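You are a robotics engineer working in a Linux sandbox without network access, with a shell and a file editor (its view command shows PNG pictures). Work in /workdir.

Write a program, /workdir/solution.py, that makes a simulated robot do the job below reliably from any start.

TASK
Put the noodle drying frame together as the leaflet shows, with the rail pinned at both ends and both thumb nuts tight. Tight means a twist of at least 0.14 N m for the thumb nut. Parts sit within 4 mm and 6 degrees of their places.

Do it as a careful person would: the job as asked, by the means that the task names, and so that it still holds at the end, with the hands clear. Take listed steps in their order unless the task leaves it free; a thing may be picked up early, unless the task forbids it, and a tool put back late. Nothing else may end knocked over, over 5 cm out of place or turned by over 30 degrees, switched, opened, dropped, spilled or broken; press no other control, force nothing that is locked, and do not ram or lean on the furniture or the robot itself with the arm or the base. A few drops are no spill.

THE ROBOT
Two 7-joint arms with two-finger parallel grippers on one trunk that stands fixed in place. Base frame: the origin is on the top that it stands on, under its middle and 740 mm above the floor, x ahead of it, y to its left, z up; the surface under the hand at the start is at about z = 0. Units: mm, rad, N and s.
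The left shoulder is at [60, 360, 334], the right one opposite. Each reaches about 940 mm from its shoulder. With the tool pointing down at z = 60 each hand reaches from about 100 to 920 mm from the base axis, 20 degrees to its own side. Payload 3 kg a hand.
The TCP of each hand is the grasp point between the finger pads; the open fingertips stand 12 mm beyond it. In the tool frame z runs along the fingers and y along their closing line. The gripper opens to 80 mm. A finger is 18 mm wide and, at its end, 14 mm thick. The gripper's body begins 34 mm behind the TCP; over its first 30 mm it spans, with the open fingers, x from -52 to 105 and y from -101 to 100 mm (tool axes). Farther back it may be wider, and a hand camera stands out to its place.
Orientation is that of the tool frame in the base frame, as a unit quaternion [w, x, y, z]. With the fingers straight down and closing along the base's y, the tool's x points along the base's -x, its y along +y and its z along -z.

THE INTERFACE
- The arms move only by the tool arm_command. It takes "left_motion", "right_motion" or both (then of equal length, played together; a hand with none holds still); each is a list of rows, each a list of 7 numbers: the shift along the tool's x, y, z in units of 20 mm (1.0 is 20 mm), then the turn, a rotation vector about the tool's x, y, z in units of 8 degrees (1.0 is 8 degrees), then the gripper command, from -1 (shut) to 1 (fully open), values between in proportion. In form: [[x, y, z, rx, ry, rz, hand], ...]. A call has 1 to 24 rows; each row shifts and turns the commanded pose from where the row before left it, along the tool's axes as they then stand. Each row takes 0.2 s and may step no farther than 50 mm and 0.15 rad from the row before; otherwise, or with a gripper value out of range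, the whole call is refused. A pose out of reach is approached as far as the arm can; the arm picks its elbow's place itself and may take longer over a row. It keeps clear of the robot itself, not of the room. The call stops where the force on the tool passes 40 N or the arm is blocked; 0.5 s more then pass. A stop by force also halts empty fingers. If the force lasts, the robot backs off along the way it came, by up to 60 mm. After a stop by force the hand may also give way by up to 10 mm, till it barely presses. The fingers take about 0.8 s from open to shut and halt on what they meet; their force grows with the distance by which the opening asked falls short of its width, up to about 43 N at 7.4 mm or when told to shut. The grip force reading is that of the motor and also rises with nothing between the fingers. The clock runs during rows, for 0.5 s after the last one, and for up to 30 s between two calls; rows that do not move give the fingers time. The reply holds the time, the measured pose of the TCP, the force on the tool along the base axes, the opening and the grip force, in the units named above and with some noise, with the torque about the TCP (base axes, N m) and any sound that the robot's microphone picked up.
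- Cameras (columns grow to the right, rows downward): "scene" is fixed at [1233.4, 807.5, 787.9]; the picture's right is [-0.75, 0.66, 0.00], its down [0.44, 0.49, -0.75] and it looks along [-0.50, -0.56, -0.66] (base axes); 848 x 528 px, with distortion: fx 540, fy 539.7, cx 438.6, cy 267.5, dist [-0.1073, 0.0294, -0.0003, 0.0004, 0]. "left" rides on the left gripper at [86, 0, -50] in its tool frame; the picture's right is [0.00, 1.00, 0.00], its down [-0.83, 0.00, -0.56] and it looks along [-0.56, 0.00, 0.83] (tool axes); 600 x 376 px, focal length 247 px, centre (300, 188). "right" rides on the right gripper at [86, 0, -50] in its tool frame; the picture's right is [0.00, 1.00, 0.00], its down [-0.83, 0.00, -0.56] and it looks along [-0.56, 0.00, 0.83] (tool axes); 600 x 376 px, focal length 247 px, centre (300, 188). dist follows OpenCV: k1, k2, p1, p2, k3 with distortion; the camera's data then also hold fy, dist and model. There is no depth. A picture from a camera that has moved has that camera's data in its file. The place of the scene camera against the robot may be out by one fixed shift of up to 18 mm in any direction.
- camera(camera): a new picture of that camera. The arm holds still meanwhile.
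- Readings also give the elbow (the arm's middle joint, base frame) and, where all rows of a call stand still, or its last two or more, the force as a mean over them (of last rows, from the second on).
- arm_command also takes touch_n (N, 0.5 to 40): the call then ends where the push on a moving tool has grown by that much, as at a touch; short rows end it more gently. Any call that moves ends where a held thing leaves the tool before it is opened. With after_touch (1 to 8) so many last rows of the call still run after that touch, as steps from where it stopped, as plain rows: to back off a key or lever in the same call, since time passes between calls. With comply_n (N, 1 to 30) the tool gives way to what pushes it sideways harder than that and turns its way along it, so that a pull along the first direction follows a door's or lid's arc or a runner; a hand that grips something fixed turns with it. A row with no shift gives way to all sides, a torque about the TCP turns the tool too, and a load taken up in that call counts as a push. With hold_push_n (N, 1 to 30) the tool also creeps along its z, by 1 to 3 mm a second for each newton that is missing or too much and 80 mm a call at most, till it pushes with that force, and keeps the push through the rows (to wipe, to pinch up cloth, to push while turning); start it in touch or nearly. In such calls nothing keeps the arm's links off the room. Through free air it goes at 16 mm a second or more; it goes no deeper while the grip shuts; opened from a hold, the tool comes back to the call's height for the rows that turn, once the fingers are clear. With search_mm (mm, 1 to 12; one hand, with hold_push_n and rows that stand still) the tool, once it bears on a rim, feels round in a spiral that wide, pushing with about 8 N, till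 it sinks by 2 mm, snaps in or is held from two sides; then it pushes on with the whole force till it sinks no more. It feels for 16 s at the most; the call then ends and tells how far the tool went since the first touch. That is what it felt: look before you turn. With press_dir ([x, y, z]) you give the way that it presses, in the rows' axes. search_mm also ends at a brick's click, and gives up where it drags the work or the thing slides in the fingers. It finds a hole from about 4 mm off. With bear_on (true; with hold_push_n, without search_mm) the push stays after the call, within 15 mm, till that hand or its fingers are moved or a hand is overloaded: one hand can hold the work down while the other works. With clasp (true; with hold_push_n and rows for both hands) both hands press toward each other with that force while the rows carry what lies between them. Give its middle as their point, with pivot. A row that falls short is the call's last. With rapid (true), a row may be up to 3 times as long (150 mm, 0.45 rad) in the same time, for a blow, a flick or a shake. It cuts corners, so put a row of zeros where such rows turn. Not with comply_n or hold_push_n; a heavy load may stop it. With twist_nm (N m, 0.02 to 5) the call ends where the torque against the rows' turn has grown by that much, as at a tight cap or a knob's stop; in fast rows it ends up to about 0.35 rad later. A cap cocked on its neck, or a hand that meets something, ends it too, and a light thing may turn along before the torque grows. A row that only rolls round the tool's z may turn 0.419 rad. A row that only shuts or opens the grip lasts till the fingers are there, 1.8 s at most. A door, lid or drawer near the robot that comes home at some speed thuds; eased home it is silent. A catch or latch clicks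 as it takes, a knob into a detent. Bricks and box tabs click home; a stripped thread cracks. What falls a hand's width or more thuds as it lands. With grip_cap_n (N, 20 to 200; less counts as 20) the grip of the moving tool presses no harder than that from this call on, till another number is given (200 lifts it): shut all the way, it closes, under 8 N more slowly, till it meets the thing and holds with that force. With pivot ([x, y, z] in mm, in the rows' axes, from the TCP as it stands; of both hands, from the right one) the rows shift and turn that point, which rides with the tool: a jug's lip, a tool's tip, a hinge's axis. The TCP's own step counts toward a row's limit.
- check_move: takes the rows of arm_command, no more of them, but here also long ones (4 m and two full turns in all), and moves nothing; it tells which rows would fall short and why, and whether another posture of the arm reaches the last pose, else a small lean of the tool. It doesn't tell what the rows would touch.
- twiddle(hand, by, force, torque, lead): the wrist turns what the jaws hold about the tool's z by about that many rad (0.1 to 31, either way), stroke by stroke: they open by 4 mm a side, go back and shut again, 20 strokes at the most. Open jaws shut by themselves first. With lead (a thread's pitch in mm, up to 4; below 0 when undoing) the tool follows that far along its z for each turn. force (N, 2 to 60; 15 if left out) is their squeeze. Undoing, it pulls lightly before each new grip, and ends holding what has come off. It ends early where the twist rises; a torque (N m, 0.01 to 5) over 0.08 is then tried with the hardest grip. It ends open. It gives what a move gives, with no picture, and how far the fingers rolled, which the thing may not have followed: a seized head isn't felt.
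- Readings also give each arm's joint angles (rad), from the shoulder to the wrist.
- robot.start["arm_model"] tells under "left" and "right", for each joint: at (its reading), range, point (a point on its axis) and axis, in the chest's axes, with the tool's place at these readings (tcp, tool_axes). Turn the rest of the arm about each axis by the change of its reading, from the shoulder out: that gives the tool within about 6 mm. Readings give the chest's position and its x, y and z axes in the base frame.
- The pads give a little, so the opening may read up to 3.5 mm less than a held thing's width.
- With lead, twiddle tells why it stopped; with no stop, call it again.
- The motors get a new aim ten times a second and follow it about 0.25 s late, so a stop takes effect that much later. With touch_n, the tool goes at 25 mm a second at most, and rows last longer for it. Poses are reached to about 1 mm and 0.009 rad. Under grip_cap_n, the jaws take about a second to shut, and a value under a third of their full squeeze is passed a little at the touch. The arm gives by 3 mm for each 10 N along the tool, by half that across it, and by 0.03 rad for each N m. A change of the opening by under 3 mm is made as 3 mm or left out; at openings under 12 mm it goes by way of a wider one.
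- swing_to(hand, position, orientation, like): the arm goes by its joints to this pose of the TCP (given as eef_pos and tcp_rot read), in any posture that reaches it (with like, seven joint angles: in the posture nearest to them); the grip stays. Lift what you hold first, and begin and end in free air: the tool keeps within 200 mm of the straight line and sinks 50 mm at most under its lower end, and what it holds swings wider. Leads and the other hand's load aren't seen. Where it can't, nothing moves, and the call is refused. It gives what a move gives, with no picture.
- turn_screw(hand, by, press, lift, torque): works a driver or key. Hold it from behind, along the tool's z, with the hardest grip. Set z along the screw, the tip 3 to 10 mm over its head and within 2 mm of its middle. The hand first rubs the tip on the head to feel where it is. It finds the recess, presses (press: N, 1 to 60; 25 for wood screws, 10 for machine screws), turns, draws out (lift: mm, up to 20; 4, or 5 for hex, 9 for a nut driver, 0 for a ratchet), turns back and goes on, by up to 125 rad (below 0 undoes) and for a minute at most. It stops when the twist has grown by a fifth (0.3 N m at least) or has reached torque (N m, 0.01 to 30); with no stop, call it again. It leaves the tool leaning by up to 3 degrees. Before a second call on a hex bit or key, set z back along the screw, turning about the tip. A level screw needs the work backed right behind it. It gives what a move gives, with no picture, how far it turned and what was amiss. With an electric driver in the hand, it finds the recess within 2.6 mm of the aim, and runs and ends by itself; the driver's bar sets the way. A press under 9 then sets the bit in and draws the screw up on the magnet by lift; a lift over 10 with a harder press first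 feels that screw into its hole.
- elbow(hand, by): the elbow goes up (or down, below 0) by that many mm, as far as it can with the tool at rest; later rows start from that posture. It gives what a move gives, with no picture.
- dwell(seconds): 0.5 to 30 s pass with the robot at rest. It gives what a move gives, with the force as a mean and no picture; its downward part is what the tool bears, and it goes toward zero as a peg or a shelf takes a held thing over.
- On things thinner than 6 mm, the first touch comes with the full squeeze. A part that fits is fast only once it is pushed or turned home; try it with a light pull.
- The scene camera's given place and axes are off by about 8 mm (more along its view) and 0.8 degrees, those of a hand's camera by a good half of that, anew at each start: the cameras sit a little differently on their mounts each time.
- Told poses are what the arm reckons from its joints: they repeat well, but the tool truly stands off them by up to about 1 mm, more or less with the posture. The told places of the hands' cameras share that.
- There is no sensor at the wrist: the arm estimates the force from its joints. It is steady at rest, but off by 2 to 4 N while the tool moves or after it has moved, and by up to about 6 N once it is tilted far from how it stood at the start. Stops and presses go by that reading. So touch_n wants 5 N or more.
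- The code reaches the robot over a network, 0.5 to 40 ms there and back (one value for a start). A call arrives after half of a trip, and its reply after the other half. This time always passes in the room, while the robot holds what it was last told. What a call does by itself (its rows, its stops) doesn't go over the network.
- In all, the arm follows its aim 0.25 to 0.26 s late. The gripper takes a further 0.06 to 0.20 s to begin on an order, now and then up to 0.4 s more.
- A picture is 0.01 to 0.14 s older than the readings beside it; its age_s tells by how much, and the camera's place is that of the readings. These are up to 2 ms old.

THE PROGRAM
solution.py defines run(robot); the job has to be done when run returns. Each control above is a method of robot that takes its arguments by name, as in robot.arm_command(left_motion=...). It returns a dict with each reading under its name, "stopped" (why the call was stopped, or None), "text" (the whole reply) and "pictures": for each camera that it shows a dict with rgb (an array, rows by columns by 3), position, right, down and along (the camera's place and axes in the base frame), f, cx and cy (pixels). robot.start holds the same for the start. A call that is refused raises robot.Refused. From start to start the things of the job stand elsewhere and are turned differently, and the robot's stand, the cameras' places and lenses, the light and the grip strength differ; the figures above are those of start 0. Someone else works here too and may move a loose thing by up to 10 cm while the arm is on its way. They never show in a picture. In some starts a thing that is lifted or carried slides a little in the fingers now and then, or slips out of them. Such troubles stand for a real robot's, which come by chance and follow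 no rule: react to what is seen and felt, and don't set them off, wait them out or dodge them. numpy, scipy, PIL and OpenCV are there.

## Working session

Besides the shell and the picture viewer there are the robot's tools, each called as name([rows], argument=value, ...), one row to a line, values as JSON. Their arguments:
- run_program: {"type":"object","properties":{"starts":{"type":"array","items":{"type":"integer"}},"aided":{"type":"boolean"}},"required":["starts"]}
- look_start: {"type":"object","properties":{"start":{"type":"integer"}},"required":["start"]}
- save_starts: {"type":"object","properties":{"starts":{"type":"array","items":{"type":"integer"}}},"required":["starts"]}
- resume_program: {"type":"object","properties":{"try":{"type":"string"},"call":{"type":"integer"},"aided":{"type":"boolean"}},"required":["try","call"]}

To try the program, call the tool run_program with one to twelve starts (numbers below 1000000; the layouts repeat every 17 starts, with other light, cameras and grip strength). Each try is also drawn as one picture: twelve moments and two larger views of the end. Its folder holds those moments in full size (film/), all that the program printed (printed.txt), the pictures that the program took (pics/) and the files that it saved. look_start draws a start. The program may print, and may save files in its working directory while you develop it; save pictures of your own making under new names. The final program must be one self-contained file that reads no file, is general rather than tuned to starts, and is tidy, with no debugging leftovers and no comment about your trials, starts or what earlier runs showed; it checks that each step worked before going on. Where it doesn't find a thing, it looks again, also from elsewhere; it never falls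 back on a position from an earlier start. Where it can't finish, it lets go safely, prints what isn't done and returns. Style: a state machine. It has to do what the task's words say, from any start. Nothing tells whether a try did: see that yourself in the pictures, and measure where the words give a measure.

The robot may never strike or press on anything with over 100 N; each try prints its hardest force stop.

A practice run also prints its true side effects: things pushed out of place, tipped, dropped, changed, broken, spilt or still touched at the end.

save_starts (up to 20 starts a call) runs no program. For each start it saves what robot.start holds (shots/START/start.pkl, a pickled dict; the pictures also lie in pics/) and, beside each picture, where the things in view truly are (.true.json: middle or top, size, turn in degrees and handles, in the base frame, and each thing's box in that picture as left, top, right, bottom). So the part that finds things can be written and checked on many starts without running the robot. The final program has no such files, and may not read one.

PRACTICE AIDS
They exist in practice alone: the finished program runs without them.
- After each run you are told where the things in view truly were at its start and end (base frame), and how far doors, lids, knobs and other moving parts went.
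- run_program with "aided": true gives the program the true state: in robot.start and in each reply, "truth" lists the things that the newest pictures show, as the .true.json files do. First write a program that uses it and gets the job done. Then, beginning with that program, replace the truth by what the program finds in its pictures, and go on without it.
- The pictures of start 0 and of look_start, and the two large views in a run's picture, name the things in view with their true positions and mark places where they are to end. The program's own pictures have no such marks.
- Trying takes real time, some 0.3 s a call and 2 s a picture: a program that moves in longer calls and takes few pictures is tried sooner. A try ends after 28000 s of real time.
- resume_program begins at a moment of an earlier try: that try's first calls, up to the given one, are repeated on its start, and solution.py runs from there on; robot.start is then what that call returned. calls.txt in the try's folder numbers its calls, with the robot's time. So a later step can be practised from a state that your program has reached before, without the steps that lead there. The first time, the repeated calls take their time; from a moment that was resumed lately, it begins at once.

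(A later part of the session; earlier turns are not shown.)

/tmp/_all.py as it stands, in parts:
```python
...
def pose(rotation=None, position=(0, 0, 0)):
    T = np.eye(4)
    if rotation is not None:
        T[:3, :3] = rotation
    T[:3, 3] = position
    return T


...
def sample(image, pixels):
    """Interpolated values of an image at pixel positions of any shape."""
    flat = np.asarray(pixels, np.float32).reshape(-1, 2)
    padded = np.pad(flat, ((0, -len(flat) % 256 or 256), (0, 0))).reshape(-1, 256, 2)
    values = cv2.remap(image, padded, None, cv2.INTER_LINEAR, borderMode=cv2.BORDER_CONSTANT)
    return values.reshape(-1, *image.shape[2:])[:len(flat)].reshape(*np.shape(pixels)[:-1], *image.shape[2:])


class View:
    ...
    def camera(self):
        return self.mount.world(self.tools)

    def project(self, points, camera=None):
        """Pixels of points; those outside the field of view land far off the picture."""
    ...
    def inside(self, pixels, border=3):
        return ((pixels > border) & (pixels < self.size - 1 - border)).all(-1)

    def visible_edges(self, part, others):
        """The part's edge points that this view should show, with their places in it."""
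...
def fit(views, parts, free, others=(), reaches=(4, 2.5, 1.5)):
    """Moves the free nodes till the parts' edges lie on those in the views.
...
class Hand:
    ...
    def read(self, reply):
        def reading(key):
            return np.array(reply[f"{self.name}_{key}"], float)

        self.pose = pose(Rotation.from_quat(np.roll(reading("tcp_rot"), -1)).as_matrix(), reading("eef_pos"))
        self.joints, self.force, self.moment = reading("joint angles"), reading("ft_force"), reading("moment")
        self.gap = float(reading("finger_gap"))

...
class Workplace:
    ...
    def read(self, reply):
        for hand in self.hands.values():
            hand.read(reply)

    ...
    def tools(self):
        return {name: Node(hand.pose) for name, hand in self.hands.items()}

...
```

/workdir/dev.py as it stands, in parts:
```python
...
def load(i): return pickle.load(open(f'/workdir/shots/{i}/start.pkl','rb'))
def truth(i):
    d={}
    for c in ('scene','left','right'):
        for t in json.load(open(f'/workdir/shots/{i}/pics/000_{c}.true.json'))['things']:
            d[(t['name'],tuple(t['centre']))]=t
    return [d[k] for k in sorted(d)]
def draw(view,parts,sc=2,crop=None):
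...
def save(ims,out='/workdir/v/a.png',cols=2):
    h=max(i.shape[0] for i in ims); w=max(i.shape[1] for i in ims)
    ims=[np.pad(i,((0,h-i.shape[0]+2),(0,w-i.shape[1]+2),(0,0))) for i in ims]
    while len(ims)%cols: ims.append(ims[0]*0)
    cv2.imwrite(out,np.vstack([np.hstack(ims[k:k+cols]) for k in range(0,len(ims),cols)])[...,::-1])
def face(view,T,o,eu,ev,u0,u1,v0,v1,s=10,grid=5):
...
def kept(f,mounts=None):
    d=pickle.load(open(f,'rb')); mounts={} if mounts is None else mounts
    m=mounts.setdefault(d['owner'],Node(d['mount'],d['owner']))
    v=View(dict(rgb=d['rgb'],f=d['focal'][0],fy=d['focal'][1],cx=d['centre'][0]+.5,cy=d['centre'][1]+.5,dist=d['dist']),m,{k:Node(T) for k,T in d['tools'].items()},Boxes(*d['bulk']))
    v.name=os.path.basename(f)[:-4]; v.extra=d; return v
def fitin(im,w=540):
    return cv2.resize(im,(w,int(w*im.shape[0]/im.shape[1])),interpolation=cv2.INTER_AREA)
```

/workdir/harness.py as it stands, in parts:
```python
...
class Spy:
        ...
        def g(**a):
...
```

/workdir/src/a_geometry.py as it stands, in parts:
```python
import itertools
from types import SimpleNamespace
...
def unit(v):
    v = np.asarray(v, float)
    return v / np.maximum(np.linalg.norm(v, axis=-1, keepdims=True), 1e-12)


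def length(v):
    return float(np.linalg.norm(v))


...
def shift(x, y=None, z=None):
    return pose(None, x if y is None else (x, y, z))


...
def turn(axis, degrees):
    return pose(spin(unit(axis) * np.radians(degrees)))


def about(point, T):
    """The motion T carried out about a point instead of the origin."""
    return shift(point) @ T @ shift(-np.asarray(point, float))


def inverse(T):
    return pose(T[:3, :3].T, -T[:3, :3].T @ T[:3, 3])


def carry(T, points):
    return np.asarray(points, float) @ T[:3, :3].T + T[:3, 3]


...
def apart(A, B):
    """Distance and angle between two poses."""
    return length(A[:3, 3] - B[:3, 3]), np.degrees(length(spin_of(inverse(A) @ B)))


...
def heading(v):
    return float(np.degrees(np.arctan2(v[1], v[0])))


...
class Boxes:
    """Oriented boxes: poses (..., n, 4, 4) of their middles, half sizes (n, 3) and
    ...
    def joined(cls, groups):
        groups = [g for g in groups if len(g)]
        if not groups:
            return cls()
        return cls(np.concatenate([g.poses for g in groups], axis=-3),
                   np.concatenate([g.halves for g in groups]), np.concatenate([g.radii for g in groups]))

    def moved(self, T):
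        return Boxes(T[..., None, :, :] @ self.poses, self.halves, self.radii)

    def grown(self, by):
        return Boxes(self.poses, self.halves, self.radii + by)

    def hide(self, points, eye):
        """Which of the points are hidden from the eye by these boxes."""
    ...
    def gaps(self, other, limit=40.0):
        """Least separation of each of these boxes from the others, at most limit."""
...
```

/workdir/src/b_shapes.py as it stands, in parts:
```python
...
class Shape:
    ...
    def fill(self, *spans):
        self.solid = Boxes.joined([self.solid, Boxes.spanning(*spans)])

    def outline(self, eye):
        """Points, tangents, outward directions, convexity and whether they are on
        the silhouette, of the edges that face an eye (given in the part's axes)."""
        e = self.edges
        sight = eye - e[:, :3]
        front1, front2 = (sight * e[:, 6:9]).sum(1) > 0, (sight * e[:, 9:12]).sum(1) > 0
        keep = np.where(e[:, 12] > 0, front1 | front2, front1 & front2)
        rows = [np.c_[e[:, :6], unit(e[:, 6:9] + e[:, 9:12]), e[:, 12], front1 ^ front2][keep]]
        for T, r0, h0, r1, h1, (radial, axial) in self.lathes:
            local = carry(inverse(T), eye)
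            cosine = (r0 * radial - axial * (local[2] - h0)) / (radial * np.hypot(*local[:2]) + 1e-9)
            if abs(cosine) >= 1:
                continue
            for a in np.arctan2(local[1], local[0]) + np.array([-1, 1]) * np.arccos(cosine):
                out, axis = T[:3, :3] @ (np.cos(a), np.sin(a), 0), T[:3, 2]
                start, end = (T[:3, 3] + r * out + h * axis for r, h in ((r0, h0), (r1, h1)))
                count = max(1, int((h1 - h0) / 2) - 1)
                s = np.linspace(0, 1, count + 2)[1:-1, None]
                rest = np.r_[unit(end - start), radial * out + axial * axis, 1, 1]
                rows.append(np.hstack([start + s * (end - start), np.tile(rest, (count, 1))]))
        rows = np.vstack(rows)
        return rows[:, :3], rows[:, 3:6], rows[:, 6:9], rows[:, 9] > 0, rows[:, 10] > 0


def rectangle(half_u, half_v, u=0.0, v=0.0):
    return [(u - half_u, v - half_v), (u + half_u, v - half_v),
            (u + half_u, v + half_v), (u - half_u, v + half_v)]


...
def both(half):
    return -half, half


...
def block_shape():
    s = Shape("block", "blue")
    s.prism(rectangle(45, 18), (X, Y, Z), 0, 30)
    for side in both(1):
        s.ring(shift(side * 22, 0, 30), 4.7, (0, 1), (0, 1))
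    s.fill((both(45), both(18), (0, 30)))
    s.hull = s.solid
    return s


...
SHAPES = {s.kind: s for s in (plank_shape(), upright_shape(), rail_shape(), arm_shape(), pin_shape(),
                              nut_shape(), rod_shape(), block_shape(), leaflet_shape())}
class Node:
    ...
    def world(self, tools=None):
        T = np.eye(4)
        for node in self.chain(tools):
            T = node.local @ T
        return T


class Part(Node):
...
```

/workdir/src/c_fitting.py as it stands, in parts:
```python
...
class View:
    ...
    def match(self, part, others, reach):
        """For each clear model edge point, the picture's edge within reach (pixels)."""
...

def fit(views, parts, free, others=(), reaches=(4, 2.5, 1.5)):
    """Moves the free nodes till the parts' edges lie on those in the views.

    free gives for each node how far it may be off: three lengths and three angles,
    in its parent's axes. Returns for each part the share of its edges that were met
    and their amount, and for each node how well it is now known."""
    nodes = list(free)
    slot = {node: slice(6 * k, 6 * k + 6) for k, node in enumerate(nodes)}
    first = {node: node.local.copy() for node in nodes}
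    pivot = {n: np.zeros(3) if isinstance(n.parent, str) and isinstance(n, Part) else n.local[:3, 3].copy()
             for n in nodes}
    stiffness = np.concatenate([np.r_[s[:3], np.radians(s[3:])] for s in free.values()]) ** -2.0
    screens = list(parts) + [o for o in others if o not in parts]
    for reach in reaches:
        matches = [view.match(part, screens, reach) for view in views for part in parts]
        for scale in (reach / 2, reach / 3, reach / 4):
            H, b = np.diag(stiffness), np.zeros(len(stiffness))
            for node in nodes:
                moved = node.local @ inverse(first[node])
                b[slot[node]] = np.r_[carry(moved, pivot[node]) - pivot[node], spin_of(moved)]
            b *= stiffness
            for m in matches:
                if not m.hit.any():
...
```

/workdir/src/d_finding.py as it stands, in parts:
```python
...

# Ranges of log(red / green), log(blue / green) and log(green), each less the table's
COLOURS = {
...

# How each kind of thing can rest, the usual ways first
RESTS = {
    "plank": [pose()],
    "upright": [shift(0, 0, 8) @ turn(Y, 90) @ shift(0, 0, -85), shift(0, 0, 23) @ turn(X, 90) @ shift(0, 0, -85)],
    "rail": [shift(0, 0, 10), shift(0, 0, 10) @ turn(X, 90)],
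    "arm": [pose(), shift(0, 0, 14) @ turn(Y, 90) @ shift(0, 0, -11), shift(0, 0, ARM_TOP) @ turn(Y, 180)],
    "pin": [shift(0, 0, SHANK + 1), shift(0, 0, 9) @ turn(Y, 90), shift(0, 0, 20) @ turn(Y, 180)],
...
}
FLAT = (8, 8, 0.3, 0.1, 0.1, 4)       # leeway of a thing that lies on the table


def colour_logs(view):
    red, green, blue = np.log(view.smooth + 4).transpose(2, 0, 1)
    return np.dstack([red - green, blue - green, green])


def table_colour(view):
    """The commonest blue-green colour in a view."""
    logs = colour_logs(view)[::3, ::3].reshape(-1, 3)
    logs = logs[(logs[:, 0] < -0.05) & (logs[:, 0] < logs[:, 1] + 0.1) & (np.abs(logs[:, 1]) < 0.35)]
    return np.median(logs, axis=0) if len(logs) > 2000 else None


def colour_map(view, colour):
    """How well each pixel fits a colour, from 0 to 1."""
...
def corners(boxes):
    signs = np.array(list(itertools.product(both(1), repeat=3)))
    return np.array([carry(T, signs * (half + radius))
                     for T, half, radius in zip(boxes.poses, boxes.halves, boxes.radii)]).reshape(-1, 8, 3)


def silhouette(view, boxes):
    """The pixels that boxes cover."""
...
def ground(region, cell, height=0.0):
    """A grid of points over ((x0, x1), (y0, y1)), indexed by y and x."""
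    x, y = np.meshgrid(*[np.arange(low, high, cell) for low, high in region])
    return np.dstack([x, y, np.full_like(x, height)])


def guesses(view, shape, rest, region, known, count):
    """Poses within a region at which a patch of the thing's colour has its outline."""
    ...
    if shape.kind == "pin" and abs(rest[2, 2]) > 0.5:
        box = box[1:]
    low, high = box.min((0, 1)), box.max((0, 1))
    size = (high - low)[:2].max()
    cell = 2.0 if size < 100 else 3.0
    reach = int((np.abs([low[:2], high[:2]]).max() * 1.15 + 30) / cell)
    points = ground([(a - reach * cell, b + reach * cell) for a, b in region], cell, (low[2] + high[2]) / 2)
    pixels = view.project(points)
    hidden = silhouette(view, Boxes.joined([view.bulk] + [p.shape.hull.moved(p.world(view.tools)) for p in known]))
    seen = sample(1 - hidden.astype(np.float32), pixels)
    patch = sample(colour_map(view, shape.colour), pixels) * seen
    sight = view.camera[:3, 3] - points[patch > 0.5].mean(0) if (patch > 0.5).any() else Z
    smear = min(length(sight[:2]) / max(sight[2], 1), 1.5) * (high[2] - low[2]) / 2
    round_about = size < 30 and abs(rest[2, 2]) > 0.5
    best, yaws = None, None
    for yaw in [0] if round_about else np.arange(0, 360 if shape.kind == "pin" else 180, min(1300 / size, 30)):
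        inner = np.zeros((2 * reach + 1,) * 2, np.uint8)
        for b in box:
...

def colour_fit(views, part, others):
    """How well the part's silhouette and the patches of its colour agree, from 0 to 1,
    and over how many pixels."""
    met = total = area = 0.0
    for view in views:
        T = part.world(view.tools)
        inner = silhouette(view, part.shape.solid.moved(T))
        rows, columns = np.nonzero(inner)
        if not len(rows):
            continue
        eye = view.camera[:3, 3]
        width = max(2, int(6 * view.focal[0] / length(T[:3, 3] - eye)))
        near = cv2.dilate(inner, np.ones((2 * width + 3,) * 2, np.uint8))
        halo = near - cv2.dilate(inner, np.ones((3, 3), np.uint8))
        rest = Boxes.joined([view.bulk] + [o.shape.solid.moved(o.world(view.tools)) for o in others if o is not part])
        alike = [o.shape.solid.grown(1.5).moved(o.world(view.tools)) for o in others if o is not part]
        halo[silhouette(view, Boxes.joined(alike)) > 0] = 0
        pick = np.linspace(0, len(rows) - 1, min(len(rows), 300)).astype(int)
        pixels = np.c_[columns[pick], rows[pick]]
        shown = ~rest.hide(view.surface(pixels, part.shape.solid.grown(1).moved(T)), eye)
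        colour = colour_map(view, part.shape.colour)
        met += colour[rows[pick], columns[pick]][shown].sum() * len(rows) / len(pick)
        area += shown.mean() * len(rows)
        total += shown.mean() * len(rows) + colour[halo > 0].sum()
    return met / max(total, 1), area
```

View /workdir/v/a.png

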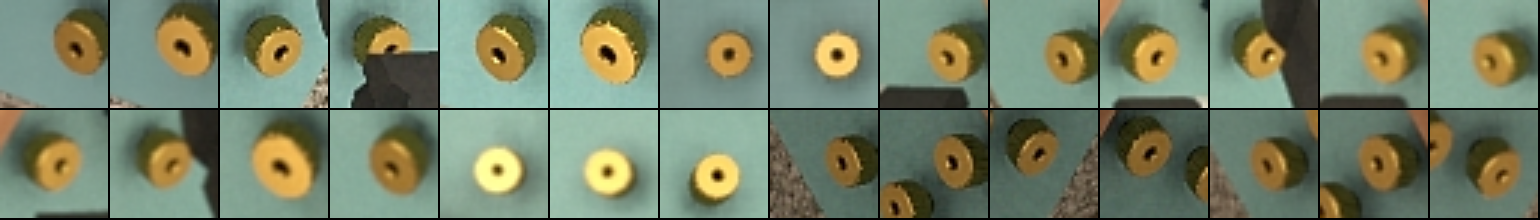

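```bash
cd /workdir && python3 - <<'E'
p='/workdir/src/d_finding.py'; s=open(p).read()
a=s.index('# Ranges of log'); b=s.index('# How each kind')
s=s[:a]+'''# Ranges of redness, blueness and brightness (see colour_logs), each less the table's
COLOURS = {
    "table": ((-0.2, 0.17), (-0.15, 0.13), (-1.3, 1.0)),
    "brown": ((0.45, 1.0), (-0.27, 0.2), (-1.9, 0.3)),
    "pale": ((0.25, 0.7), (-0.29, 0.04), (-0.9, 1.0)),
    "red": ((0.72, 3.0), (0.24, 2.0), (-2.7, 0.2)),
    "brass": ((0.08, 0.8), (-2.0, -0.23), (-1.6, 1.2)),
    "blue": ((-0.4, 0.3), (0.15, 1.0), (-2.2, 0.0)),
}

'''+s[b:]
s=s.replace("np.dstack([red - green, blue - green, green])","np.dstack([red - green, blue + red / 2 - 1.5 * green, green])")
s=s.replace("logs = logs[(logs[:, 0] < -0.05) & (logs[:, 0] < logs[:, 1] + 0.1) & (np.abs(logs[:, 1]) < 0.35)]","logs = logs[(logs[:, 0] < -0.05) & (logs[:, 1] < -0.05) & (logs[:, 1] > -0.45)]")
s=s[:s.index('def colour_fit')]+'''def leaflet_guess(views, region):
    """The pose at which the leaflet's outline has the table outside it and none inside."""
    edges = SHAPES["leaflet"].edges[::16]
    outward = unit(edges[:, 6:9] + edges[:, 9:12])
    yaws = np.arange(-40, 41, 5)
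    for cell in (24, 8, 3):
        spots = ground(region, cell).reshape(-1, 1, 3)
        scores = np.zeros((len(yaws), len(spots)))
        for (k, yaw), view in itertools.product(enumerate(yaws), views):
            out, inner = (view.project(spots + carry(turn(Z, yaw), edges[:, :3] + s * cell * outward)) for s in (1, -1))
            table = colour_map(view, "table")
            scores[k] += ((sample(table, out) - 1.5 * sample(table, inner)) * view.inside(inner)).sum(1)
        k, spot = np.unravel_index(scores.argmax(), scores.shape)
        region = [(middle - 2 * cell, middle + 2 * cell) for middle in spots[spot, 0, :2]]
        best = shift(spots[spot, 0]) @ turn(Z, yaws[k])
        yaws = yaws[k] + np.arange(-3, 4) * cell / 14
    return best


def colour_fit(views, part, others):
    """How much of the part's bulk shows its colour, less what spills over its outline
    (0 to 1), and the largest share of the part that one view shows."""
    filled, spilt, shown = [np.zeros(0)], [np.zeros(1)], 0.0
    for view in views:
        T, eye = part.world(view.tools), view.camera[:3, 3]
        near = [o.shape.solid.grown(1).moved(o.world(view.tools)) for o in others if o is not part]
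        points = carry(T, part.shape.inner_points())
        pixels = view.project(points)
        clear = view.inside(pixels)
        clear[clear] = ~Boxes.joined([view.bulk] + near).hide(points[clear], eye)
        if clear.mean() < 0.15:
            continue
        shown, colour = max(shown, clear.mean()), colour_map(view, part.shape.colour)
        filled.append(sample(colour, pixels[clear]))
        e = view.visible_edges(part, others)
        beside = (e.pixels + e.normals * (2 + 2.5 * view.focal[0] / length(T[:3, 3] - eye)))[e.rim]
        taken = silhouette(view, Boxes.joined(near + [part.shape.solid.moved(T)]))
        spilt.append(sample(colour, beside[sample(taken, beside) == 0]))
    filled = np.concatenate(filled)
    return filled.sum() / max(len(filled), 1) * (1 - np.concatenate(spilt).mean()), shown


def settle(views, part, others, leeway=FLAT, reaches=(8, 5, 3, 1.5)):
    """Fits a part to the views and tells how convincing it is there, from 0 to 1."""
    share = fit(views, [part], {part: leeway}, others, reaches).share[part]
    return merit(views, part, others, share)


def merit(views, part, others, share):
    return float(np.sqrt(share * colour_fit(views, part, others)[0]))


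def find(kind, views, known, region, count=1, rests=None):
    """Up to count things of a kind that lie within a region, the most convincing first."""
    shape, trials = SHAPES[kind], []
    for rest in rests or RESTS[kind]:
        seeds = [g for view in views for g in guesses(view, shape, rest, region, known, count + 2)]
        tried = []
        for _, T in sorted(seeds, key=lambda g: -g[0]):
            if len(tried) < 2 * count + 2 and not any(length(T[:3, 3] - t[:3, 3]) < 7 for t in tried):
                tried.append(T)
        if kind == "upright":
            tried += [about(carry(T, (0, 0, 85)), turn(Z, 180)) @ T for T in tried]
        for T in tried:
            part = Part(kind, T)
            trials.append((settle(views, part, known), part))
    found = []
    for score, part in sorted(trials, key=lambda t: -t[0]):
        part.score = score
        bulk = part.shape.hull.moved(part.local)
        if score > 0.5 and all(bulk.gaps(o.shape.hull.moved(o.local)).min() > -4 for o in found):
            found.append(part)
    return found[:count + 2]
'''
open(p,'w').write(s)
p='/workdir/src/b_shapes.py'; s=open(p).read()
s=s.replace('''    def outline(self, eye):''','''    @functools.cache
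    def inner_points(self):
        """Points spread evenly through the solid."""
        random, volumes = np.random.default_rng(0), self.solid.halves.prod(1)
        boxes = random.choice(len(volumes), 160, p=volumes / volumes.sum())
        return np.array([carry(self.solid.poses[k], random.uniform(-0.95, 0.95, 3) * self.solid.halves[k])
                         for k in boxes])

    def outline(self, eye):''')
open(p,'w').write(s)
p='/workdir/src/a_geometry.py'; s=open(p).read()
s=s.replace("import itertools","import functools\nimport itertools")
open(p,'w').write(s)
E
cat > t10.py <<'E'
from dev import *
import time
REG=((150,980),(-750,900))
def survey(st,show=False):
    d=f'runs/007_start{st}'; T=pickle.load(open(d+'/truth.pkl','rb')); mounts={}
    S=[kept(f,mounts) for f in sorted(glob.glob(d+'/s?.pkl'))]; C=[kept(f,mounts) for f in sorted(glob.glob(d+'/c?.pkl'))]; sc=kept(d+'/scene2.pkl',mounts)
    for v in S+C+[sc]: v.table_colour=table_colour(v)
    t=time.time()
    leaf=Part('leaflet',leaflet_guess(S,((150,800),(-500,500)))); l0=leaf.local.copy(); t1=time.time()
    pl=max((p for v in S for p in find('plank',[v],[leaf],REG)),key=lambda p:p.score)
    first={k:m.local.copy() for k,m in mounts.items()}
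    free={mounts['left']:(5,5,5,.6,.6,.6),mounts['right']:(5,5,5,.6,.6,.6),mounts[None]:(15,15,15,.9,.9,.9),pl:FLAT}
    V=S+C+[sc]
    r=fit(V,[pl],free,[leaf],reaches=(14,9,5,3,1.5)); print(st,'plank',round(pl.score,2),r.share[pl].round(2),[ (inverse(first[k])@m.local)[:3,3].round(1) for k,m in mounts.items()])
    r=fit(V,[leaf],{leaf:FLAT},[pl],reaches=(10,6,3,1.5)); print('  leaf',leaf.local[:3,3],round(heading(leaf.local[:3,0]),1),apart(l0,leaf.local),r.share[leaf].round(2),round(t1-t,1))
    known=[leaf,pl]
    for kind,n in (('block',1),('upright',2),('rail',1),('arm',2),('rod',6),('pin',2),('nut',2)):
        t=time.time(); F=find(kind,S+[sc],known,REG,n,RESTS[kind][:2 if kind=='pin' else 1]); known+=F[:n]
        out=[]
        for k,p in enumerate(F):
            c=corners(p.shape.hull.moved(p.local)); c=(c.min((0,1))+c.max((0,1)))/2
            e=min([length(c[:2]-t['centre'][:2]) for t in T if kind in t['name']] or [0])
            out.append(('*' if k>=n else '')+f"{p.score:.2f}/{e:.0f}")
        print('  ',kind,' '.join(out),f'({time.time()-t:.1f}s)')
    if show: save([draw(v,known,1) for v in S+C[:1]+[sc]],cols=3)
    return V,known,mounts
if __name__=='__main__':
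    for st in sys.argv[1:]: survey(int(st),True)
E
python3 t10.py 0 2 4 5 15 9
```

```text
0 plank 0.85 0.98 [array([ 1.6, -1.9, -6.7]), array([-3.6,  7. , -5.7]), array([-37.5, -16.7,  25.6])]
  leaf [420.92 149.01   0.46] -3.8 (4.016995469015375, np.float64(0.16476834218147846)) 0.83 0.6
   block 0.62/0 (0.7s)
   upright 0.74/1 0.69/1 (1.4s)
   rail 0.95/1 (1.1s)
   arm 0.57/1 0.56/23 (0.9s)
   rod 0.91/2 0.76/2 0.71/2 0.69/2 0.68/1 0.67/2 (1.7s)
   pin 0.65/0 0.58/5 (1.4s)
   nut 0.82/1 0.82/1 (0.5s)
2 plank 0.66 0.98 [array([ 2.1,  3.6, 12.4]), array([ 3.3, -0.2, -1.9]), array([ 0. ,  0.3, 14.9])]
  leaf [454.23 181.87   0.59] -15.9 (2.181265945983731, np.float64(0.6040660072984123)) 0.76 0.6
   block 0.60/0 (0.7s)
   upright 0.96/2 0.95/1 (1.5s)
   rail 0.96/0 (1.2s)
   arm 0.94/2 0.79/5 (0.9s)
   rod 0.93/1 0.93/1 0.92/2 0.92/1 0.91/0 0.90/1 (1.6s)
   pin 0.90/0 (1.1s)
   nut 0.83/1 0.80/1 (0.3s)
4 plank 0.85 0.97 [array([ 1.5,  0.4, -0.4]), array([-3.8, -1.2, -5.5]), array([-13.3,  -3.4,  -9. ])]
  leaf [268.52   0.04   1.75] 0.7 (3.6820338999651394, np.float64(0.4273760349835464)) 0.85 0.5
   block 0.64/0 (0.6s)
   upright 0.96/1 0.94/1 (1.2s)
   rail 0.98/0 *0.54/625 (1.0s)
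   arm 0.95/1 0.87/2 (0.8s)
   rod 0.92/2 0.92/3 0.91/2 0.91/3 0.90/2 0.89/2 *0.53/344 (1.4s)
   pin 0.81/1 0.79/1 (1.1s)
   nut 0.86/2 0.70/6 (0.4s)
5 plank 0.92 0.96 [array([-1.4, -0.1, -2.4]), array([ 2.8,  2.3, -6.7]), array([4.5, 0.5, 8.1])]
  leaf [426.83  30.88   1.23] -12.5 (2.646036132101968, np.float64(0.8585902538682839)) 0.94 0.5
   block 0.63/0 (0.6s)
   upright 0.97/1 0.96/1 (1.2s)
   rail 0.96/1 *0.63/590 (0.9s)
   arm 0.95/1 0.95/2 (0.6s)
   rod 0.95/0 0.93/0 0.90/1 0.90/1 0.88/1 0.86/1 (1.3s)
   pin 0.83/1 0.82/1 (1.1s)
   nut 0.88/2 0.85/2 (0.4s)
15 plank 0.81 0.98 [array([0.8, 0.8, 7.3]), array([-0.9,  0.1, -9.5]), array([ 1.9,  8.9, -9.2])]
  leaf [414.85  82.84   0.35] 10.8 (5.797422151848096, np.float64(0.8341822198574816)) 0.59 0.5
   block 0.61/0 (0.6s)
   upright 0.95/1 0.94/1 (1.2s)
   rail 0.98/1 (1.0s)
   arm 0.96/1 0.95/1 (0.7s)
   rod 0.99/0 0.99/0 0.98/0 0.97/1 0.96/0 0.95/0 (1.3s)
   pin 0.89/1 0.85/2 (1.1s)
   nut 0.92/1 0.91/1 (0.4s)
9 plank 0.83 0.81 [array([-7. ,  0.6, -5.7]), array([-3.3,  1.5,  5.4]), array([-5.7,  0.4, -9.6])]
  leaf [474.78 182.31   0.31] -13.3 (8.539050924664023, np.float64(0.053856733766668205)) 0.61 0.5
   block 0.58/0 (0.7s)
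   upright 0.92/2 0.91/2 (1.3s)
   rail 0.77/0 *0.55/422 (1.1s)
   arm 0.96/1 0.93/3 (0.7s)
   rod 0.90/4 0.84/4 0.84/9 0.84/15 0.81/15 0.77/16 (1.7s)
   pin 0.78/1 (1.2s)
   nut 0.87/1 0.59/2 (0.5s)
```

```bash
cd /workdir && python3 - <<'E'
p='/workdir/src/c_fitting.py'; s=open(p).read()
s=s.replace('def fit(views, parts, free, others=(), reaches=(4, 2.5, 1.5)):','def fit(views, parts, free, others=(), reaches=(4, 2.5, 1.5), given=None):')
s=s.replace('''    in its parent's axes. Returns''','''    in its parent's axes. Edges are matched anew within each of the reaches (pixels),
    unless matches are given. Returns''').replace('''unless matches are given. Returns for each part the share of its edges that were met
    and their amount, and for each node how well it is now known."""''','''unless matches are given. Returns for each part the share of its edges that were
    met and their amount, and for each node how well it is now known."""''')
s=s.replace("matches = [view.match(part, screens, reach) for view in views for part in parts]","matches = given or [view.match(part, screens, reach) for view in views for part in parts]")
open(p,'w').write(s)
p='/workdir/src/d_finding.py'; s=open(p).read()
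s+='''

def around(T, radius):
    return [(middle - radius, middle + radius) for middle in T[:2, 3]]


def calibrate(views, plank, others):
    """Corrects the cameras' mounts so that all views agree about the plank."""
    matches = []
    for view in views:
        for seen in find("plank", [view], others, around(plank.local, 60))[:1]:
            if seen.local[:3, 0] @ plank.local[:3, 0] < 0:
                seen.local = seen.local @ turn(Z, 180)
            result = fit([view], [seen], {seen: (8, 8, 8, 0.7, 0.7, 0.7)}, others, (6, 4, 2.5, 1.5))
            if result.share[seen] > 0.7:
                result.matches[0].part = plank
                matches += result.matches
    if matches:
        fit(views, [plank], {plank: FLAT, **camera_leeway(views)}, others, (40, 12, 4, 1.5), matches)
    return {m.view for m in matches}


def camera_leeway(views):
    free = {}
    for view in views:
        if view.mount.parent:
            free[view.mount] = (5, 5, 5, 0.6, 0.6, 0.6)
            free[view.tools[view.mount.parent]] = (0.5, 0.5, 0.5, 0.08, 0.08, 0.08)
        else:
            free[view.mount] = (15, 15, 15, 0.9, 0.9, 0.9)
    return free
'''
open(p,'w').write(s)
p='/workdir/t10.py'; s=open(p).read()
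s=s.replace("r=fit(V,[pl],free,[leaf],reaches=(14,9,5,3,1.5));","ok=calibrate(V,pl,[leaf]); print(len(ok),'of',len(V)); r=fit(V,[pl],{pl:FLAT,**camera_leeway(V)},[leaf],reaches=(2,1.5));")
s=s.replace("    if show:","""    r=fit(V,known[1:],{**{p:FLAT for p in known[1:]},**camera_leeway(V)},known,reaches=(3,2,1.5)); print('  final',[ (inverse(first[k])@m.local)[:3,3].round(1) for k,m in mounts.items()],[r.spread[m][:3].round(1) for m in mounts.values()],np.round(list(r.share.values()),2))
    if show:""")
open(p,'w').write(s)
E
python3 t10.py 0 2 4 5 15 9
```

```text
6 of 9
0 plank 0.85 1.0 [array([ 1.2, -1.4, -6.7]), array([-1.6,  4.7, -6. ]), array([-9.5,  0. , -9.6])]
  leaf [420.74 149.71   0.61] -3.8 (3.3553882535549318, np.float64(0.21184403888570197)) 0.86 0.6
   block 0.64/0 (0.7s)
   upright 0.95/2 0.93/1 (1.5s)
   rail 0.98/1 *0.54/530 (1.2s)
   arm 0.91/3 0.87/1 (1.0s)
   rod 0.90/2 0.90/2 0.90/2 0.89/2 0.89/2 0.89/3 (1.6s)
   pin 0.85/0 0.75/8 (1.3s)
   nut 0.85/1 0.84/0 (0.4s)
  final [array([ 1.4, -0.8, -6.8]), array([-0.7,  3.8, -6.9]), array([-6.8,  7.8, -1.8])] [array([0.4, 0.4, 0.3]), array([0.5, 0.6, 0.5]), array([2. , 1.3, 1.7])] [1.   0.59 0.97 0.96 0.99 0.96 0.96 0.86 0.92 0.9  0.93 0.93 0.87 0.87 0.69 0.74 0.64]
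4 of 9
2 plank 0.66 0.89 [array([ 0.1,  2. , 12.1]), array([ 4. ,  0.3, -1.5]), array([-1.6,  0.7, 14.9])]
  leaf [453.98 181.92   0.69] -15.8 (2.3898013481235787, np.float64(0.7252554844130341)) 0.79 0.6
   block 0.53/0 (0.7s)
   upright 0.96/2 0.96/1 (1.4s)
   rail 0.96/0 *0.51/378 (1.0s)
   arm 0.95/2 0.82/5 (0.8s)
   rod 0.95/1 0.93/1 0.93/2 0.92/2 0.92/1 0.91/2 (1.4s)
   pin 0.86/0 (1.1s)
   nut 0.83/0 0.82/0 (0.6s)
  final [array([ 2.4,  4.2, 13.1]), array([ 2.7, -0.4, -1.4]), array([ 8. ,  7.1, 19.5])] [array([0.3, 0.3, 0.3]), array([0.6, 0.6, 0.5]), array([1.6, 1.5, 1.3])] [0.99 0.56 0.97 0.98 0.99 0.98 0.99 0.94 0.93 0.92 0.91 0.94 0.94 0.85 0.64 0.58]
6 of 8
4 plank 0.85 0.98 [array([ 1.9,  0.6, -0.3]), array([-2.7, -1.8, -5.8]), array([-16.2,  -4.1, -10.8])]
  leaf [268.53   0.09   1.89] 0.7 (3.792239297873797, np.float64(0.4484233249226856)) 0.88 0.7
   block 0.60/0 (0.7s)
   upright 0.96/2 0.94/1 (1.6s)
   rail 0.98/0 (1.2s)
   arm 0.93/1 0.87/2 (1.1s)
   rod 0.92/2 0.92/1 0.91/2 0.91/1 0.89/2 0.89/2 *0.51/352 (2.0s)
   pin 0.81/1 0.80/1 (1.5s)
   nut 0.87/2 0.82/2 (0.6s)
  final [array([ 2.2,  1.1, -0.2]), array([-2.5, -1.6, -5.9]), array([-8. ,  1.6, -2.8])] [array([0.4, 0.4, 0.4]), array([0.5, 0.5, 0.4]), array([1.3, 1. , 1.3])] [0.98 0.55 0.97 0.97 0.99 0.96 1.   0.84 0.91 0.77 0.92 0.91 0.82 0.81 0.86 0.56 0.6 ]
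8 of 10
5 plank 0.92 0.97 [array([-0.6,  0.8, -1.9]), array([ 1.7,  2.2, -6.2]), array([ 4.1, -1.6,  8. ])]
  leaf [427.29  30.89   1.55] -12.4 (2.4699587498589177, np.float64(0.7932251952429203)) 0.94 0.6
   block 0.59/0 (0.8s)
   upright 0.97/1 0.96/1 (1.7s)
   rail 0.97/1 *0.57/548 (1.2s)
   arm 0.95/2 0.95/1 (0.8s)
   rod 0.96/1 0.95/1 0.93/1 0.92/1 0.89/1 0.89/0 *0.51/264 (1.8s)
   pin 0.80/1 0.80/1 (1.4s)
   nut 0.89/2 0.85/2 (0.5s)
  final [array([-0.3,  1.4, -1.9]), array([ 2.2,  2.9, -6.4]), array([ 8.1,  5.3, 13.4])] [array([0.3, 0.3, 0.3]), array([0.4, 0.4, 0.4]), array([2.3, 1.5, 2.1])] [0.97 0.54 0.91 0.97 0.98 0.99 0.93 0.91 0.96 0.79 0.81 0.89 0.94 0.8  0.86 0.63 0.6 ]
8 of 11
15 plank 0.81 0.99 [array([0.9, 1. , 6.9]), array([-0.6,  0.7, -9.7]), array([  1.7,   6.2, -11.1])]
  leaf [414.96  82.68   0.21] 10.7 (5.972037814532648, np.float64(0.7496829585125196)) 0.59 0.6
   block 0.61/0 (1.0s)
   upright 0.95/1 0.94/1 (1.8s)
   rail 0.98/1 (1.2s)
   arm 0.96/1 0.96/1 (1.1s)
   rod 0.99/0 0.98/1 0.98/1 0.96/0 0.96/0 0.95/0 (1.8s)
   pin 0.87/1 0.83/2 (1.4s)
   nut 0.89/1 0.88/1 (0.5s)
  final [array([0.6, 0.8, 6.8]), array([-1. ,  0.7, -9.9]), array([  0.4,  10.1, -10.1])] [array([0.3, 0.3, 0.3]), array([0.3, 0.3, 0.3]), array([3.5, 2.4, 2.4])] [0.99 0.44 0.97 0.92 0.99 0.96 0.95 0.91 0.89 0.97 0.94 0.93 0.87 0.85 0.81 0.62 0.62]
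5 of 9
9 plank 0.83 0.95 [array([-5.5,  1. , -5.5]), array([ 4.1, -0.1, -0. ]), array([ -2.2,  -0.4, -11.6])]
  leaf [474.27 180.65   0.44] -13.1 (8.762446130788325, np.float64(0.26082385027100125)) 0.64 0.6
   block 0.65/0 (0.9s)
   upright 0.95/2 0.95/2 (1.6s)
   rail 0.97/1 *0.55/427 (1.1s)
   arm 0.96/2 0.90/3 (1.0s)
   rod 0.99/0 0.98/1 0.98/0 0.96/1 0.91/1 0.91/1 (1.9s)
   pin 0.86/1 (1.4s)
   nut 0.87/1 0.86/1 (0.5s)
  final [array([-6.5, -0.5, -5.3]), array([ 3.5,  0.2, -0.4]), array([ 5.4,  9.2, -4.1])] [array([0.4, 0.4, 0.3]), array([0.6, 0.6, 0.5]), array([2.4, 1.5, 1.8])] [0.95 0.57 0.91 0.96 0.94 0.98 0.96 0.96 0.87 0.89 0.84 0.82 0.8  0.81 0.64 0.7 ]
```

```bash
cd /workdir && python3 - <<'E'
p='/workdir/src/d_finding.py'; s=open(p).read()
s=s.replace('def find(kind, views, known, region, count=1, rests=None):','def find(kind, views, known, region, count=1, rests=None, leeway=FLAT):')
s=s.replace("trials.append((settle(views, part, known), part))","trials.append((settle(views, part, known, leeway), part))")
s=s.replace("reaches=(8, 5, 3, 1.5)):\n    \"\"\"Fits a part","reaches=(8, 8, 5, 3, 1.5)):\n    \"\"\"Fits a part")
s=s.replace("FLAT = (8, 8, 0.3, 0.1, 0.1, 4)       # leeway of a thing that lies on the table","FLAT = (8, 8, 0.3, 0.1, 0.1, 4)       # leeway of a thing that lies on the table\nROUGH = (10, 10, 10, 0.8, 0.8, 4)     # the same, as an uncorrected camera sees it")
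s=s.replace('''around(plank.local, 60))[:1]:''','''around(plank.local, 60), leeway=ROUGH)[:1]:''')
s=s.replace("result = fit([view], [seen], {seen: (8, 8, 8, 0.7, 0.7, 0.7)}, others, (6, 4, 2.5, 1.5))","result = fit([view], [seen], {seen: ROUGH}, others)")
s=s.replace("(5, 5, 5, 0.6, 0.6, 0.6)","(6, 6, 6, 0.6, 0.6, 0.6)")
open(p,'w').write(s)
p='/workdir/t10.py'; s=open(p).read()
s=s.replace("find('plank',[v],[leaf],REG)),key=lambda p:p.score)","find('plank',[v],[leaf],REG,leeway=ROUGH)),key=lambda p:p.score); pl.local=shift(*pl.local[:2,3],0)@turn(Z,heading(pl.local[:3,0]))")
open(p,'w').write(s)
E
cat > t11.py <<'E'
from t10 import *
ims=[]
for st in (2,9,15):
    V,K,M=survey(st)
    b=K[2]
    for v in V:
        if v.name in ('s0','c1','c2'):
            px=v.project(b.local[:3,3])
            if v.inside(px,10):
                ims.append(face(v,b.local,(0,0,30),X,Y,-65,65,-50,50,s=4,grid=10))
pickle.dump(0,open('/tmp/x','wb'))
save(ims[:6],cols=3)
E
python3 t11.py | grep -E "of|plank|pin|final"
```

```text
3 of 9
2 plank 0.97 0.78 [array([ 0.2,  1.8, 13.4]), array([ 4. ,  2.4, -1.1]), array([-4.9,  0.2, 15.8])]
   pin 0.87/3 (1.2s)
  final [array([ 0.6,  3.8, 12.9]), array([ 3.4,  1.1, -1. ]), array([ 6.3,  7. , 18.9])] [array([0.4, 0.4, 0.3]), array([0.6, 0.6, 0.5]), array([1.6, 1.5, 1.3])] [0.89 0.57 0.94 0.96 0.84 0.93 1.   0.94 0.93 0.94 0.94 0.91 0.93 0.72 0.65 0.62]
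5 of 9
9 plank 0.93 0.82 [array([-5.5,  1. , -5.7]), array([ 1.8, -6.9,  2. ]), array([ -2.5,  -0.7, -11.6])]
   pin 0.88/1 (1.3s)
  final [array([-5.6, -0.2, -5.9]), array([ 2.5, -9.2,  2.8]), array([ 7.4,  8.5, -4.8])] [array([0.4, 0.4, 0.3]), array([0.8, 0.8, 0.7]), array([2.6, 1.5, 1.9])] [0.82 0.51 0.75 0.85 0.79 0.98 0.95 0.77 0.87 0.74 0.69 0.74 0.7  0.67 0.59 0.56]
8 of 11
15 plank 0.96 0.99 [array([0.8, 1.1, 7.1]), array([-0.6,  0.8, -9.5]), array([  1.3,   6.1, -11.1])]
   pin 0.87/1 0.84/2 (1.8s)
  final [array([0.6, 0.8, 7. ]), array([-0.9,  0.6, -9.7]), array([-0.4, 10.1, -9.8])] [array([0.3, 0.3, 0.3]), array([0.3, 0.3, 0.3]), array([3.4, 2.3, 2.4])] [0.99 0.58 0.97 0.92 0.99 0.95 0.96 0.91 0.9  0.97 0.94 0.92 0.87 0.85 0.83 0.62 0.62]
```

View /workdir/v/a.png

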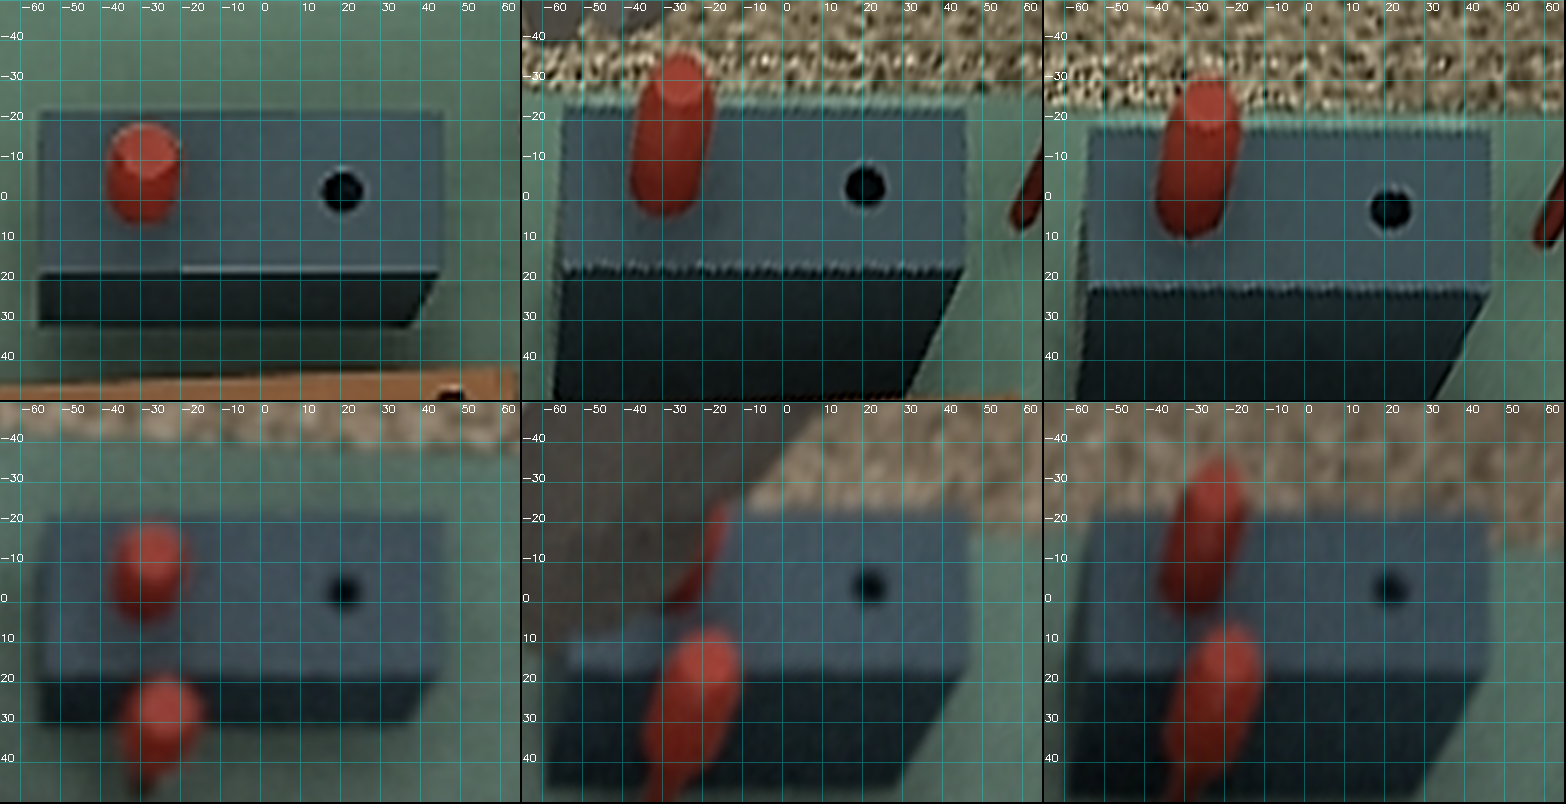

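```bash
cd /workdir && python3 - <<'E'
p='/workdir/src/b_shapes.py'; s=open(p).read()
s=s.replace("rectangle(45, 18)","rectangle(50, 20)").replace("shift(side * 22, 0, 30), 4.7","shift(side * 25, 0, 30), 5").replace("s.fill((both(45), both(18), (0, 30)))","s.fill((both(50), both(20), (0, 30)))")
open(p,'w').write(s)
p='/workdir/src/d_finding.py'; s=open(p).read()
s=s.replace('''    hidden = silhouette(view, Boxes.joined([view.bulk] + [p.shape.hull.moved(p.world(view.tools)) for p in known]))
''','''    alike = [p for p in known if p.kind == "leaflet" or p.shape.colour == shape.colour or WOOD >= {p.shape.colour, shape.colour}]
    hidden = silhouette(view, Boxes.joined([view.bulk] + [p.shape.solid.grown(2).moved(p.world(view.tools)) for p in alike]))
''')
s=s.replace('''
# How each kind''','''WOOD = {"brown", "pale"}

# How each kind''')
open(p,'w').write(s)
E
cat > t12.py <<'E'
from dev import *
ims=[]
for st in (2,9):
    d=f'runs/007_start{st}'; T=pickle.load(open(d+'/truth.pkl','rb')); t=[t for t in T if 'plank' in t['name']][0]
    P=shift(*t['centre'][:2],0)@turn(Z,t['yaw'])
    for f in sorted(glob.glob(d+'/c?.pkl')):
        v=kept(f); v.table_colour=table_colour(v)
        g=guesses(v,SHAPES['plank'],pose(),around(P,60),[],3)
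        for s,G in g[:1]:
            p=Part('plank',G.copy()); sc=settle([v],p,[],ROUGH); print(st,v.name,v.table_colour,round(s,2),G[:2,3]-P[:2,3],heading(G[:3,0])-t['yaw'],round(sc,2),p.local[:3,3]-P[:3,3],colour_fit([v],p,[]))
            ims.append(draw(v,[p],1))
save([fitin(i,400) for i in ims],cols=4)
E
python3 t12.py
```

```text
2 c0 [-0.2  -0.27  4.61] 0.88 [ 6. -3.] 0.3333333333333286 0.9 [ 0.77 -2.51 -1.01] (np.float64(0.8631245964127633), np.float64(0.925))
2 c1 [-0.24 -0.26  4.74] 0.8 [  6. -18.] 0.3333333333333286 0.66 [  1.87 -12.48   1.7 ] (np.float64(0.8283872206610843), np.float64(1.0))
2 c2 [-0.24 -0.26  4.7 ] 0.83 [ 3. 18.] 0.3333333333333286 0.65 [-2.1   9.63  0.21] (np.float64(0.7896299436925908), np.float64(0.9625))
2 c3 [-0.24 -0.26  4.64] 0.77 [ -6. -39.] 0.3333333333333286 0.66 [-11.94 -40.72  12.73] (np.float64(0.7284517425227995), np.float64(1.0))
9 c0 [-0.19 -0.19  4.65] 0.65 [39. -6.] 179.0 0.44 [37.97 -4.9  -6.18] (np.float64(0.5994236011884814), np.float64(1.0))
9 c1 [-0.22 -0.2   4.77] 0.66 [33.  6.] 179.0 0.51 [25.98  9.67 -1.87] (np.float64(0.6297609476225992), np.float64(1.0))
9 c2 [-0.22 -0.21  4.66] 0.67 [51.  3.] 179.0 0.48 [50.13  2.52 -6.99] (np.float64(0.6381428824168428), np.float64(1.0))
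9 c3 [-0.22 -0.2   4.72] 0.82 [0. 3.] 179.0 0.91 [ 1.85  5.15 -7.46] (np.float64(0.9122034526284469), np.float64(1.0))
```

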